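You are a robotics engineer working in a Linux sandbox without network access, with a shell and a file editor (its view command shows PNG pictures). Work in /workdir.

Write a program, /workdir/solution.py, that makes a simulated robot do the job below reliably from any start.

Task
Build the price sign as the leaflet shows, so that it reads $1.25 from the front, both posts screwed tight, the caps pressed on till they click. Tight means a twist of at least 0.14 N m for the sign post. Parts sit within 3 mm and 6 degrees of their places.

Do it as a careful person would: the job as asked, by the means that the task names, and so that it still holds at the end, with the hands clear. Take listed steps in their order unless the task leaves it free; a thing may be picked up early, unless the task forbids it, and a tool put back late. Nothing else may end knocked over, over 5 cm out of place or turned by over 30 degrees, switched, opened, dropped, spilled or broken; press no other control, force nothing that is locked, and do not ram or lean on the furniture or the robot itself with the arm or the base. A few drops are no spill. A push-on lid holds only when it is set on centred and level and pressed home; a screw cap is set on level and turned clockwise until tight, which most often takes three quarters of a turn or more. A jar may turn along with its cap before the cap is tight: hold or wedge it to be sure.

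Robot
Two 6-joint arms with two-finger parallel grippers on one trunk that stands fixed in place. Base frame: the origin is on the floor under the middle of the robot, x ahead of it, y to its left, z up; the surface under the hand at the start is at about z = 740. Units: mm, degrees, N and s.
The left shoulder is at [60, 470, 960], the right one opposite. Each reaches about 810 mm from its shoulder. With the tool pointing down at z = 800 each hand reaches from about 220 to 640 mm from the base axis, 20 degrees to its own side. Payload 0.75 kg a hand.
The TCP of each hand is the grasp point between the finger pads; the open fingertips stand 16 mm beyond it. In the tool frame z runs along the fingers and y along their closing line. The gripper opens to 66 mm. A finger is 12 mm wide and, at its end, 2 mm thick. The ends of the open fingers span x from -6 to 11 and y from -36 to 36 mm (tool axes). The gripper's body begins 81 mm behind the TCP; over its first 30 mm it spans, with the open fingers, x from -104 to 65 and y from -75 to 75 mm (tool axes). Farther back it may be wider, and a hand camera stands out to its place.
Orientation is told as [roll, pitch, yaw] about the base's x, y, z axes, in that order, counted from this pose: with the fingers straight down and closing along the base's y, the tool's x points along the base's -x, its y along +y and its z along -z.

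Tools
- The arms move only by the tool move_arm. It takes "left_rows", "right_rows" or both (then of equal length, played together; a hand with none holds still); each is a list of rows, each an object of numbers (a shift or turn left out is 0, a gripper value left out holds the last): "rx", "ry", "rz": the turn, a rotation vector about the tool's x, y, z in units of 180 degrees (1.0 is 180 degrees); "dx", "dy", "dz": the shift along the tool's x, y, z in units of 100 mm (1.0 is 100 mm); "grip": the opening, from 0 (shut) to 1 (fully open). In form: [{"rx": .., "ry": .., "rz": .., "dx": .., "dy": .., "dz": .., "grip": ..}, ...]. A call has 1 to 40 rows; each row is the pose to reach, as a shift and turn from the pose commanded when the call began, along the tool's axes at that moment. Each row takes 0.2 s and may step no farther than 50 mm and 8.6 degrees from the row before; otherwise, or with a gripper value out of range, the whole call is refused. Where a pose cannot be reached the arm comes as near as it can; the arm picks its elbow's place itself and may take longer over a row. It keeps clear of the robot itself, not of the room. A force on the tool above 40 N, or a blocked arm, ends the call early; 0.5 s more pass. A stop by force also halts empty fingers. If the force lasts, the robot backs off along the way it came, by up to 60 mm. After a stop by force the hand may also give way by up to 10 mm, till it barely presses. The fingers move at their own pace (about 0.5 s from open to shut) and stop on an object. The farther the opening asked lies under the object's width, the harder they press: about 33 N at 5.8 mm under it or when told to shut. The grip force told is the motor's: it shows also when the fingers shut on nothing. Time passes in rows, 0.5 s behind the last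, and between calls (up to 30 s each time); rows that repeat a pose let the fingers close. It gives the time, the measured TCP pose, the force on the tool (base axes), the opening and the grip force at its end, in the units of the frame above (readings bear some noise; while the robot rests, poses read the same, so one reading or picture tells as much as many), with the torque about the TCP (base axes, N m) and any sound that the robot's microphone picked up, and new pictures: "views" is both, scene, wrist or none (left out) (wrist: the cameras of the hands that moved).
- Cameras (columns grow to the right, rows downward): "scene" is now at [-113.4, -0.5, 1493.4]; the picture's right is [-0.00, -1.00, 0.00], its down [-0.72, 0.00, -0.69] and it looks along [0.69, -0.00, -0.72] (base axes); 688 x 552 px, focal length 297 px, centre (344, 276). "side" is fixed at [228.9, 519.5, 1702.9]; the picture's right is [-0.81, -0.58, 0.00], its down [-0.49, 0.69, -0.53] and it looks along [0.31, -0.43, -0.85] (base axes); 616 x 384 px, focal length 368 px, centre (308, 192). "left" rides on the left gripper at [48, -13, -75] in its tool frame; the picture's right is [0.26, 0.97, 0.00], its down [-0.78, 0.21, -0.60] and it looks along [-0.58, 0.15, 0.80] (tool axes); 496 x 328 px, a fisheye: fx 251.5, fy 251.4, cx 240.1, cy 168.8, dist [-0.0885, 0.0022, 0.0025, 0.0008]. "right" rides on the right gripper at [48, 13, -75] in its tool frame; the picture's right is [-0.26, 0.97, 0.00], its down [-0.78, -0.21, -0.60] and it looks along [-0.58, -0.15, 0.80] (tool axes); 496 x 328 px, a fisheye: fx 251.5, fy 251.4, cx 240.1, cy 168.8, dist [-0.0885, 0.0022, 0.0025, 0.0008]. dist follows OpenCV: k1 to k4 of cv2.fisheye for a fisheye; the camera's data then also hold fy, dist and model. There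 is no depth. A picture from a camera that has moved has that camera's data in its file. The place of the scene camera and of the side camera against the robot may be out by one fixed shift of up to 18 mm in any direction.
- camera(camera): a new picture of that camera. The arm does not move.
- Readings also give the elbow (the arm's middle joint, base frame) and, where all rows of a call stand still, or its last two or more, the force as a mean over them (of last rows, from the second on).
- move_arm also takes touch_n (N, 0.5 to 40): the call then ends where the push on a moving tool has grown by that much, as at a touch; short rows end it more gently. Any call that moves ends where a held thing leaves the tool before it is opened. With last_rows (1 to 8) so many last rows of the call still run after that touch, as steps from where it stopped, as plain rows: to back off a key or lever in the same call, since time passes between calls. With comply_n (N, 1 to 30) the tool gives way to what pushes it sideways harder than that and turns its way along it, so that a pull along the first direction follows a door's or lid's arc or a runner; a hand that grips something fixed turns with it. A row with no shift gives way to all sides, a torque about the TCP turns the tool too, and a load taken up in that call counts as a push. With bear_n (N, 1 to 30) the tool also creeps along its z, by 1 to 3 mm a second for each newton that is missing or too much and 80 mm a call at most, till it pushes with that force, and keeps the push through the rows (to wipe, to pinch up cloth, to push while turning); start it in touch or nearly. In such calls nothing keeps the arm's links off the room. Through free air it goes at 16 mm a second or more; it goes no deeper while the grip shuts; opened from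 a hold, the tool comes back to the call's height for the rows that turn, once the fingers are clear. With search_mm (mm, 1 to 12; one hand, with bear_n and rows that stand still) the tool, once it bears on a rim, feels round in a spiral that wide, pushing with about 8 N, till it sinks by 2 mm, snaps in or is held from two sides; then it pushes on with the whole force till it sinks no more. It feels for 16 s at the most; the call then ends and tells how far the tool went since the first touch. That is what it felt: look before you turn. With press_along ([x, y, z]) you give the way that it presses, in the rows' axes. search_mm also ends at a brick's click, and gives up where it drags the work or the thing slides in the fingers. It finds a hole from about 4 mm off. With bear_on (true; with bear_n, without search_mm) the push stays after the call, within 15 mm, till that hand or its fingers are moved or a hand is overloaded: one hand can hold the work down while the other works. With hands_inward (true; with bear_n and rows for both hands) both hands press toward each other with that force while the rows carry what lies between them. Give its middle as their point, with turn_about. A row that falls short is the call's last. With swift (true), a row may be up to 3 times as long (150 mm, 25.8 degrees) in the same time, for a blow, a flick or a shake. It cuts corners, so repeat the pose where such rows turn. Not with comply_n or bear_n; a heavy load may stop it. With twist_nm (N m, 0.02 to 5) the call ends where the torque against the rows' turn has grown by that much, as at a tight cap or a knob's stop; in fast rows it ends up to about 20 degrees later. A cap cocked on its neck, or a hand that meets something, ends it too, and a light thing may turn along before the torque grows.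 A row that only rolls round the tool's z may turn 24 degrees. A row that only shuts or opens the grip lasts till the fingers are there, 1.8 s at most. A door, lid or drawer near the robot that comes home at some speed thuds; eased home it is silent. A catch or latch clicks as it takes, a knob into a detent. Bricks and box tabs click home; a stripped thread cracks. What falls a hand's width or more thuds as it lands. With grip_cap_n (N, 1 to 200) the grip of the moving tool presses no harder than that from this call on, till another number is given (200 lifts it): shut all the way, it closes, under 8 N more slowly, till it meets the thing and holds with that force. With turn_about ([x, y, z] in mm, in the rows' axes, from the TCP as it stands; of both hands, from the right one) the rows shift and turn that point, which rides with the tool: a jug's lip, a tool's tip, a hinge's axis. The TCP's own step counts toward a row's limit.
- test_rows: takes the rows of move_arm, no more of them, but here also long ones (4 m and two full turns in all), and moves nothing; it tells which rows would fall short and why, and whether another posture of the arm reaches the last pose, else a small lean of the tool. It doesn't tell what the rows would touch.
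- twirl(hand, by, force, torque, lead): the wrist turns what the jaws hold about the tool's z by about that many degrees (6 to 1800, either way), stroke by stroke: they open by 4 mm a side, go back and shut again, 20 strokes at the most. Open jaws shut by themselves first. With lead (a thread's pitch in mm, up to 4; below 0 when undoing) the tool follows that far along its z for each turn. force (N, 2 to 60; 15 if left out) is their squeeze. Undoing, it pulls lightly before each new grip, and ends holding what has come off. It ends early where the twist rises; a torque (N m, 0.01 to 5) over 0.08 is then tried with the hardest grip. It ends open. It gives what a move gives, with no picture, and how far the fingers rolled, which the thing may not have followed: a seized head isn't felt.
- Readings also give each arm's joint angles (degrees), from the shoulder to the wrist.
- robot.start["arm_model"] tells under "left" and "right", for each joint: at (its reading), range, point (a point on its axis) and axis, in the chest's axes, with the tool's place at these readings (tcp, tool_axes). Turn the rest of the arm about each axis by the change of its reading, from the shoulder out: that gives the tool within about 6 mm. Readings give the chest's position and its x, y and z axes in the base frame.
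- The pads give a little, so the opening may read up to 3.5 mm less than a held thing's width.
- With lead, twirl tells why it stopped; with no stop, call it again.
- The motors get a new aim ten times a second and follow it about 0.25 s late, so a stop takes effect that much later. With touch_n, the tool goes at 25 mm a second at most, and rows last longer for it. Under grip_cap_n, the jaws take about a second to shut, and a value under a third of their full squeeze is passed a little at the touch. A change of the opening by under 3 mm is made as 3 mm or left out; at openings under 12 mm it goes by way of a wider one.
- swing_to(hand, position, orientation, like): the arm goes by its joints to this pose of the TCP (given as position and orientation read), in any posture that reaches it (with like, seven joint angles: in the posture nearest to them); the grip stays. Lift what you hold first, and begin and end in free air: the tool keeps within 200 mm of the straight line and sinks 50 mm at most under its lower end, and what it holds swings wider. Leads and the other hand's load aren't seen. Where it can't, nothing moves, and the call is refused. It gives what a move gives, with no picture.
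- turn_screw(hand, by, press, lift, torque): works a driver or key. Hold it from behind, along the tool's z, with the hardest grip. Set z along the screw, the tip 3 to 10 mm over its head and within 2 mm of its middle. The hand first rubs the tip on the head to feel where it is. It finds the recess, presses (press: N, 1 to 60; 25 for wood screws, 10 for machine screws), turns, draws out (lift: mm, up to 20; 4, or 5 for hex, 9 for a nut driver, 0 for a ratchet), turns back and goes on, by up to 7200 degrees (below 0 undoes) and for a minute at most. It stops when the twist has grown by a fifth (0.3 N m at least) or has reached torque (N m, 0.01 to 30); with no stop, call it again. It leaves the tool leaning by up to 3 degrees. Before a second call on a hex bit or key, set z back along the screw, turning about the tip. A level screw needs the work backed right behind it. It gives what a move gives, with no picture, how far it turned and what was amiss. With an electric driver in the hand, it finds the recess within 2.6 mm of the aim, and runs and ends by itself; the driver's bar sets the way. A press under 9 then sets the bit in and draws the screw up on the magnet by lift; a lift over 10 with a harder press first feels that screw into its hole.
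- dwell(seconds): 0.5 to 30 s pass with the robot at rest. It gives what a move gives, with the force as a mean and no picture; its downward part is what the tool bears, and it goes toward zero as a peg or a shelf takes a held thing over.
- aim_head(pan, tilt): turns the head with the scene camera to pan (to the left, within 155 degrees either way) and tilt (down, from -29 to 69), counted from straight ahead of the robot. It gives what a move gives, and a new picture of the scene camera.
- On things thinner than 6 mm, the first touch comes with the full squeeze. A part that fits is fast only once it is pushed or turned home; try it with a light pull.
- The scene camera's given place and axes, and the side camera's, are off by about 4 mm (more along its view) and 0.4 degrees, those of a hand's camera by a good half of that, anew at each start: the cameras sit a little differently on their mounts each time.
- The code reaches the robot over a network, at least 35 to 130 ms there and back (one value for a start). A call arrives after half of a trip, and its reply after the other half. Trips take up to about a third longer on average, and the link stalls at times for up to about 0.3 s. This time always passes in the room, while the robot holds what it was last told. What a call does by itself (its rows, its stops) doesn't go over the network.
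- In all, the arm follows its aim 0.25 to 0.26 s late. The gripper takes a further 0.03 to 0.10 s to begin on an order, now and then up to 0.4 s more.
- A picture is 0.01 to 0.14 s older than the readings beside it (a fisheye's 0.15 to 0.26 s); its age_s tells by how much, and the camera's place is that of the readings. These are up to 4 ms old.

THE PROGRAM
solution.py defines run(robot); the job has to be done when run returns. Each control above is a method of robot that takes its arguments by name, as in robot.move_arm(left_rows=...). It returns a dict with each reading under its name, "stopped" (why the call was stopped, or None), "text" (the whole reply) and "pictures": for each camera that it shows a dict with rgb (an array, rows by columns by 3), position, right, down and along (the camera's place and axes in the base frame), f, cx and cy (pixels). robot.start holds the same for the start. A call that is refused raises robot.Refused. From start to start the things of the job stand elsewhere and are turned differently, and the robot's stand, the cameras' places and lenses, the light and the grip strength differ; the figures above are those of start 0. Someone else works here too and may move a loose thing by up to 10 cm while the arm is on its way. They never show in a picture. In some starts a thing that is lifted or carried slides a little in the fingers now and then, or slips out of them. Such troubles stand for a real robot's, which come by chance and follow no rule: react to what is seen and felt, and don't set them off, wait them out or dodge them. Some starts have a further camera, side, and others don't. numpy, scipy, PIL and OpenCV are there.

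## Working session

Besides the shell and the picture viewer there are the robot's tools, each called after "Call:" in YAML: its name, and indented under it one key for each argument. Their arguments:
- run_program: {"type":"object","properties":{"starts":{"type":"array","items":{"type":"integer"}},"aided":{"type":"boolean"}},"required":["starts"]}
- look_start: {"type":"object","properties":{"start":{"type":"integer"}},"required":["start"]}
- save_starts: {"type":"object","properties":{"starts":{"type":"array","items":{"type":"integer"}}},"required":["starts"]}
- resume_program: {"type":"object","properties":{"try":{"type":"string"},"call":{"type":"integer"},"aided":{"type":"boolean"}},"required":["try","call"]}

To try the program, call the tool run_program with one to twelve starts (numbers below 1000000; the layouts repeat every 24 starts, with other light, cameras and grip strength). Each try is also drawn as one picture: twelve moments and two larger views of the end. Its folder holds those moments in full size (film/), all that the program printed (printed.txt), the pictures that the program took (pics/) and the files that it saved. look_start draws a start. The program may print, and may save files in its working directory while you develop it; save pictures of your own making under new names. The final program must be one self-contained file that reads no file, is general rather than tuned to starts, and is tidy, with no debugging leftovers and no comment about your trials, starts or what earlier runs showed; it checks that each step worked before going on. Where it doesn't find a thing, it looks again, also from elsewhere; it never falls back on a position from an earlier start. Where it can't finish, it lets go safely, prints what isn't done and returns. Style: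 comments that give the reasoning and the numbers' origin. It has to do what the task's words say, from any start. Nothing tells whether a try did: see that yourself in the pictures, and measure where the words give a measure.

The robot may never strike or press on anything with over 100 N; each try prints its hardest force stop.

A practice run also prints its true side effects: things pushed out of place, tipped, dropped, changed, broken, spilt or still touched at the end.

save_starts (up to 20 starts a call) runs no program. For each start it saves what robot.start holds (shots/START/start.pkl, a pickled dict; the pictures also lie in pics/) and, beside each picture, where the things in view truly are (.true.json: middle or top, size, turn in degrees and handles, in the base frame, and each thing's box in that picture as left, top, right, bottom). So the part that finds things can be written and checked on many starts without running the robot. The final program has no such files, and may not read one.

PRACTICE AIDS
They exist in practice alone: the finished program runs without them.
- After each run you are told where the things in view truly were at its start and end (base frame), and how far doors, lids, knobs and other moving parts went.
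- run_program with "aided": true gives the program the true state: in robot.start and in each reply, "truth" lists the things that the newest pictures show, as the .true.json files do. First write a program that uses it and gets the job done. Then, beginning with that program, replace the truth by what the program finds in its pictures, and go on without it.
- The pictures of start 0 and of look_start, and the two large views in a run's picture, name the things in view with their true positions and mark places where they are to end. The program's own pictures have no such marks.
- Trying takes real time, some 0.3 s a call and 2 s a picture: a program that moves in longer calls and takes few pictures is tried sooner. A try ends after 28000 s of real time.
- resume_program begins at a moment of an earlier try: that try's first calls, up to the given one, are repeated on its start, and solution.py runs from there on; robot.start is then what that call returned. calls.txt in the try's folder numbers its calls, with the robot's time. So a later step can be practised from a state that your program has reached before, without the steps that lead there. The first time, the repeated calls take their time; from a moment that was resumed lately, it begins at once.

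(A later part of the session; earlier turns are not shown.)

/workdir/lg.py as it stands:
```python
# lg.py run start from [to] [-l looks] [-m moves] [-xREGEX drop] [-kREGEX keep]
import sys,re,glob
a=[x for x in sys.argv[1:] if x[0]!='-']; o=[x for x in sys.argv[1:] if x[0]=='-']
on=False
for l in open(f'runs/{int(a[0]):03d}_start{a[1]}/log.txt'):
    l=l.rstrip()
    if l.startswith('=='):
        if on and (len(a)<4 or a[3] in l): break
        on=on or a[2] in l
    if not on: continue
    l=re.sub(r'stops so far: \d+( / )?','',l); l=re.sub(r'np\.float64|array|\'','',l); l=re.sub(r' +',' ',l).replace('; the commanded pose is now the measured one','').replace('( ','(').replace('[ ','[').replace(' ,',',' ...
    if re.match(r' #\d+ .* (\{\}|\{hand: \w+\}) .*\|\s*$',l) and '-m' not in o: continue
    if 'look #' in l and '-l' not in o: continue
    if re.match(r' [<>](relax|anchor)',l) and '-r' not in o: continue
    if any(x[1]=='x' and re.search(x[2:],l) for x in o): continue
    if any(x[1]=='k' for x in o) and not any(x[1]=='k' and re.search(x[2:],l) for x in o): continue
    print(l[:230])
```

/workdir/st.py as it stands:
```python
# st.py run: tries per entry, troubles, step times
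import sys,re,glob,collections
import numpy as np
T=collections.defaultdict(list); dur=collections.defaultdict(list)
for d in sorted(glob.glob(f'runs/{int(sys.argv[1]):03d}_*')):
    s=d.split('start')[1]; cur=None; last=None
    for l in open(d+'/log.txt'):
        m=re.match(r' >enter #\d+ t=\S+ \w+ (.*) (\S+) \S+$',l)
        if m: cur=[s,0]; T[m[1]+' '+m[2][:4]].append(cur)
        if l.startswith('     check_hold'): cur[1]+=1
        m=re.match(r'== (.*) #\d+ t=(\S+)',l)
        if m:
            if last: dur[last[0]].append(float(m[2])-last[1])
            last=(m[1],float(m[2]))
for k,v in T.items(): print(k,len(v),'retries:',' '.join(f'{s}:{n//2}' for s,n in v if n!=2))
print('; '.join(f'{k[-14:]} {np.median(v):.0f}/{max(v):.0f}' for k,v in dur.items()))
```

View /workdir/v/a.png

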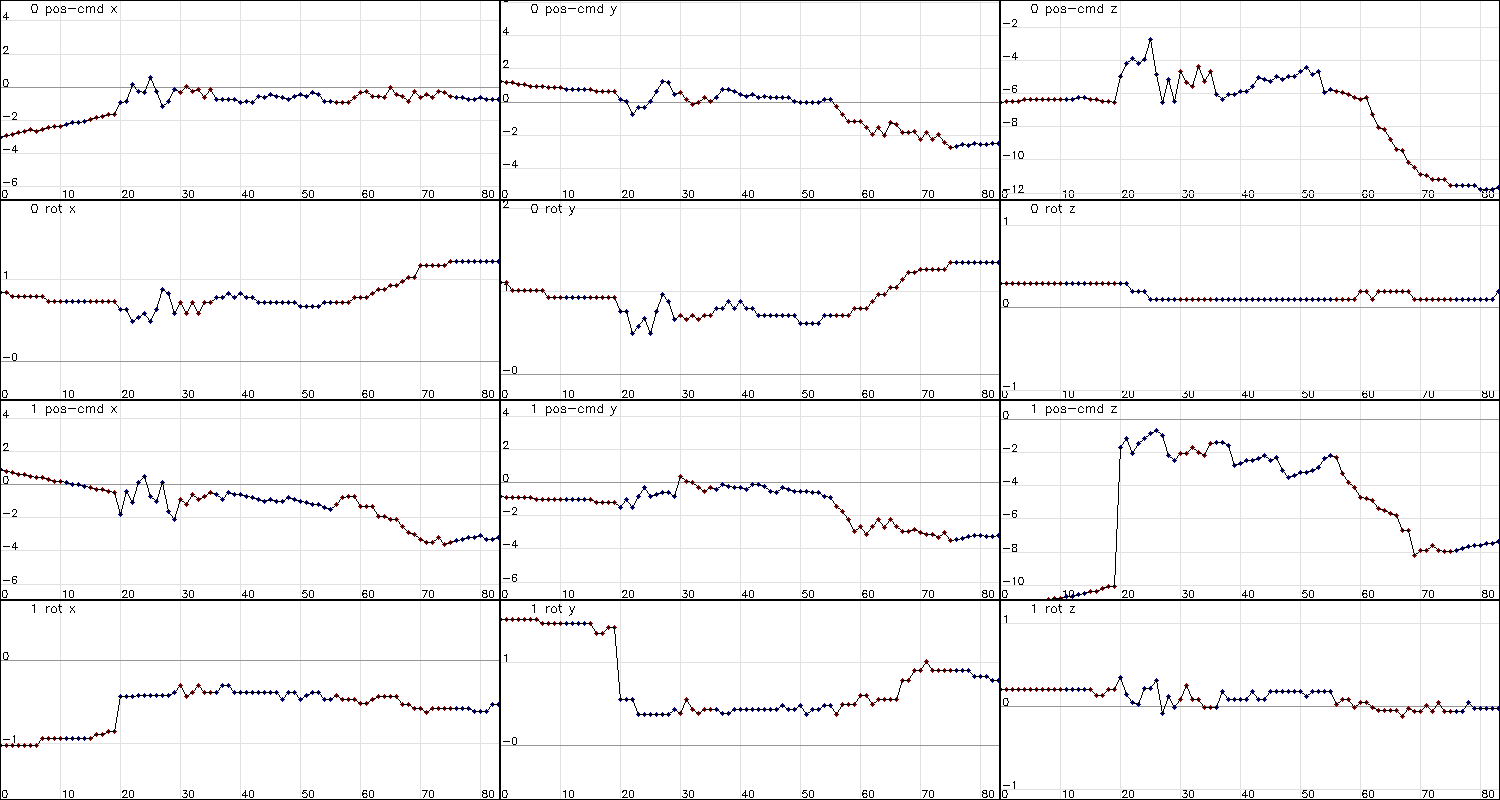

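```bash
cd /workdir
python lg.py 16 34 "== the grooved rail" "cap" -k'check_hold|!!|take|watch|is_home|stopped' | cut -c1-120 | awk '!/check_hold/ || NR%2==0' | head -40; python lg.py 16 24 "right cap" "header" -k'check_hold|!!|take|watch|is_home|stopped|press|click|==' | cut -c1-170 | awk '!/check_hold/ || NR%2==1'
```

```text
 >take #576 t=825.6 (left, grooved rail, ([0., 0., 11.]), 0, 15, est [316.1 -41.4 751.1] true@576 [319.0, -40.0, 751.0] 
 <take #588 t=840.9 (21.6, [1.46 -0.76 0.69 -0.93 0.24 0.35])
 <watch #590 t=858.2 (([-37.96, -22.44, 71.46]), ([0.67, 0.38, -0.64]))
 check_hold #597 [-0.02 0.84 36.36 0.23 0.31 -0.06] sd [9.41 9.38 3.11] F [-0.4, 1.0, 2.8] w 21.6
 check_hold #608 [-0.87 -1.86 41.64 -0.34 0.12 -0.09] sd [9.65 9.64 3.09] F [3.2, -3.5, -4.5] w 21.6
 check_hold #619 [0.44 -0.33 40.31 0.12 -0.02 -0.36] sd [9.58 9.57 3.10] F [1.2, -1.6, -5.7] w 21.6
 check_hold #630 [2.60 0.01 40.37 -0.30 -0.17 0.17] sd [9.58 9.58 3.09] F [1.1, -0.4, -6.4] w 21.6
 check_hold #641 [0.87 -0.58 41.13 0.07 -1.29 -0.09] sd [9.61 9.61 3.11] F [2.3, -3.7, -4.3] w 21.6
 check_hold #652 [1.24 1.06 40.27 0.12 0.15 0.16] sd [9.58 9.57 3.11] F [0.5, -2.2, -5.8] w 21.6
 check_hold #663 [0.13 -0.70 40.03 -0.09 0.00 -0.09] sd [9.56 9.56 3.09] F [5.3, -7.1, -2.8] w 21.6
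 check_hold #674 [0.42 -0.34 40.43 -0.29 0.09 0.41] sd [9.58 9.58 3.09] F [1.1, -0.6, -6.5] w 21.6
 check_hold #685 [0.23 0.35 40.29 0.01 0.17 -0.13] sd [9.57 9.57 3.09] F [0.7, -1.5, -6.9] w 21.6
 check_hold #696 [0.67 -0.40 39.14 -0.21 0.22 -0.17] sd [9.51 9.51 3.08] F [5.9, -7.6, -2.9] w 21.6
 check_hold #705 [-0.89 -0.33 39.59 -0.01 0.12 0.06] sd [9.54 9.53 3.08] F [6.0, -8.0, -2.3] w 21.6
!! #705 t=941.4 the grooved rail: the grooved rail does not go in @ hang_rail enter enter
 >take #715 t=962.8 (left, grooved rail, ([0., 0., 11.]), 0, 15, est [258.9 433.2 1032.6] true@715 [261.0, 431.0, 1029.0
 <take #717 t=964.5 (21.6, [-2.93 -0.78 3.07 -1.26 9.01 0.48])
 <watch #720 t=978.1 (([-55.74, -54.81, 87.68]), ([0.54, 0.55, -0.64]))
 check_hold #734 [-0.46 -0.95 30.28 -0.54 0.32 0.06] sd [0.41 0.26 0.25] F [-1.8, 2.9, 7.7] w 21.6
 check_hold #745 [0.05 -0.92 30.88 -0.50 0.23 -0.21] sd [0.40 0.26 0.24] F [-4.1, 0.9, 14.0] w 21.6
 check_hold #756 [0.30 -1.41 31.45 -0.52 0.07 -0.42] sd [0.39 0.26 0.23] F [-4.6, 2.4, 15.0] w 21.6
 check_hold #767 [0.14 0.22 31.33 -0.21 0.73 0.17] sd [0.39 0.26 0.23] F [-3.8, 1.7, 10.2] w 21.6
 check_hold #778 [0.47 -0.10 31.43 -0.24 0.68 0.14] sd [0.38 0.26 0.22] F [-5.1, 3.2, 13.2] w 21.6
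 check_hold #789 [0.95 -0.77 31.70 -0.36 0.56 0.10] sd [0.39 0.26 0.22] F [-4.0, 1.4, 12.2] w 21.6
 check_hold #800 [-0.02 -1.32 30.84 -0.70 0.25 -0.21] sd [0.38 0.26 0.22] F [-3.5, 1.1, 13.8] w 21.6
 check_hold #811 [0.90 -0.77 31.62 -0.99 0.40 -0.44] sd [0.37 0.25 0.22] F [-4.9, 2.2, 12.2] w 21.6
 check_hold #822 [0.93 -1.43 31.24 -0.39 0.27 -0.23] sd [0.37 0.26 0.22] F [-2.3, 1.7, 10.8] w 21.6
 check_hold #831 [-1.40 0.19 26.79 -0.09 -0.11 -0.10] sd [0.37 0.23 0.22] F [0.8, -0.1, 2.6] w 21.6
 <is_home #838 t=1074.4 (grooved rail, np.True_, [-0.75 0.26 -0.04 1.77 0.42 0.11], est [353.2 127.9 881.3] true@838 [35
== the right cap #595 t=920.5 cpu=140
 >take #595 t=920.5 (left, cap, ([0., 0., 7.]), 0, 0, est [435.9 467.8 749.5] true@595 [432.0, 460.0, 751.0] yaw 56.0 tilt 0)
!! #598 t=926.7 the right cap: the cap is not where it was @ press_cap fetch_for fetch take close_in confirm
 >take #610 t=941.8 (left, cap, ([0., 0., 7.]), 0, 0, est [457.9 551.6 749.5] true@610 [455.0, 543.0, 751.0] yaw 56.0 tilt 0)
 <take #623 t=958.0 (18.7, [1.28 -0.25 -1.28 0.29 1.87 -0.04])
 <watch #625 t=969.6 (([-0.81, -141.31, 72.7 ]), ([-0.02, 0.88, -0.47]))
 check_hold #632 [-0.47 0.05 17.51 -0.20 -0.46 -0.18] sd [0.74 0.36 1.57] F [4.3, -3.0, 3.4] w 18.7
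 check_hold #641 [0.12 1.65 19.50 0.01 0.23 0.24] sd [0.85 0.37 1.85] F [-11.3, 10.4, -3.2] w 18.7
 check_hold #652 [-0.58 1.29 17.10 -0.05 -0.22 0.34] sd [0.82 0.36 1.81] F [14.5, -11.8, 0.6] w 18.9
 check_hold #662 [1.60 0.26 17.52 -0.12 2.61 0.24] sd [0.87 0.35 1.78] F [12.0, -11.0, -2.2] w 18.7
 check_hold #673 [-0.82 0.34 17.80 0.10 1.25 0.02] sd [0.64 0.31 1.32] F [8.9, -9.1, -0.3] w 18.7
 check_hold #682 [0.62 0.83 15.30 -0.17 13.27 0.10] sd [0.40 0.28 0.30] F [10.1, -9.6, -0.9] w 18.7
 check_hold #693 [0.61 -0.72 19.39 -0.06 0.95 0.19] sd [0.45 0.27 0.24] F [8.6, -7.9, -1.5] w 18.7
 check_hold #703 [-0.53 0.81 18.37 0.09 0.59 0.46] sd [0.55 0.34 0.38] F [4.5, -5.3, -3.5] w 18.7
 check_hold #713 [0.89 -0.38 20.18 -0.13 0.68 -0.46] sd [0.56 0.43 0.32] F [7.5, -6.8, -2.9] w 18.7
 check_hold #723 [2.64 1.34 20.08 0.32 0.57 0.12] sd [0.61 0.51 0.35] F [8.5, -6.9, -2.7] w 18.6
 >press #731 t=1076.0 (left, 24, ([478.89, 120.15, 912.73]), [-9.3, 8.7, 3.0])
 <press #740 t=1084.8 (False, ([477.22, 121.73, 910.42]))
 >press_on #743 t=1088.9 (cap, 0, 48)
 >press #751 t=1100.9 (left, 48, ([479.41, 123.3, 930.23]), [3.3, -2.8, 4.7])
 #763 t=1112.5 move_arm left {} -> p[474.3, 118.6, 929.0] F[4.1, -4.3, 4.5] T[0.02, 0.01, 0.02] w7.4 |, the hardest at 40 N / stopped in row 2 (left hand): the force on t
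 <press #765 t=1114.2 (False, ([479.2, 123.5, 934.18]))
 <is_home #770 t=1118.8 (cap, np.True_, [-0.11 0.11 1.29 -0.12 -0.70 0.00], est [480. 120.1 902.2] true@770 [474.0, 113.0, 903.0] yaw 35.0 tilt 0)
== the left cap #770 t=1118.8 cpu=172
 >take #770 t=1118.8 (left, cap, ([0., 0., 7.]), 0, 0, est [535.9 451.5 749.5] true@770 [532.0, 443.0, 751.0] yaw -45.0 tilt 0)
 <take #781 t=1134.1 (19.0, [0.19 -0.20 -1.23 0.25 2.27 -0.03])
 <watch #783 t=1141.6 (([-1.16, -144.46, 75.79]), ([-0.01, 0.88, -0.47]))
 check_hold #797 [2.69 0.20 10.20 -0.21 0.30 0.10] sd [0.34 0.26 0.34] F [0.4, -1.6, 15.1] w 19.0
 check_hold #807 [-0.34 -0.00 4.88 0.12 0.04 -0.06] sd [0.33 0.24 0.35] F [0.8, -0.8, 4.0] w 19.0
 >press #808 t=1163.5 (left, 24, ([271.57, 196.11, 913.3 ]), [1.4, -1.8, 9.3])
 <press #817 t=1172.0 (False, ([271.6, 196.82, 911.6 ]))
 >press_on #820 t=1176.5 (cap, 0, 48)
 >press #826 t=1184.5 (left, 48, ([273.88, 198.63, 929.69]), [0.5, -1.1, 5.9])
 #835 t=1193.3 move_arm left {} -> p[270.2, 197.5, 929.4] F[-1.5, 2.8, 1.2] T[-0.26, -0.13, 0.03] w8.2 |, the hardest at 43 N / stopped in row 1 (left hand): the force on
 <press #837 t=1195.0 (False, ([273.7, 198.73, 929.6 ]))
 <is_home #842 t=1200.0 (cap, np.True_, [0.20 -0.05 1.37 -0.50 0.43 -0.00], est [269.9 197.8 902.2] true@842 [264.0, 193.0, 903.0] yaw -88.0 tilt 0)
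```

```bash
cd /workdir && wc src/*.py && ls runs
```

```text
   164    678   5091 src/a_geom.py
   173   1243   9102 src/b_shapes.py
   184   1310  10175 src/c_view.py
    58    419   3259 src/d_hand.py
    92    562   3917 src/e_parts.py
    77    609   3994 src/explib.py
   140    738   6121 src/f_belief.py
   226   1421  11192 src/g_arm.py
   200   1335  10694 src/h_room.py
   345   2502  19459 src/i_finding.py
   303   1855  14707 src/j_handling.py
   208   1557  12159 src/k_site.py
   164   1070   8567 src/l_fitting.py
   225   1295  11685 src/m_build.py
    89    378   3887 src/n_job.py
   144   1240  10221 src/rec.py
  2792  18212 144230 total
003_start0
004_start5
005_start13
005_start17
005_start23
005_start9
006_start13
006_start5
007_start5
008_start5
009_start5
010_start0
010_start11
010_start18
010_start2
011_start0
012_start0
013_start0
013_start10
013_start11
013_start14
013_start2
013_start23
014_start1
014_start9
015_start100
015_start101
015_start102
015_start103
015_start104
015_start105
015_start106
015_start107
015_start96
015_start97
015_start98
015_start99
016_start24
016_start25
016_start27
016_start30
016_start32
016_start34
016_start36
016_start38
016_start41
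016_start42
016_start45
016_start47
017_start41
```

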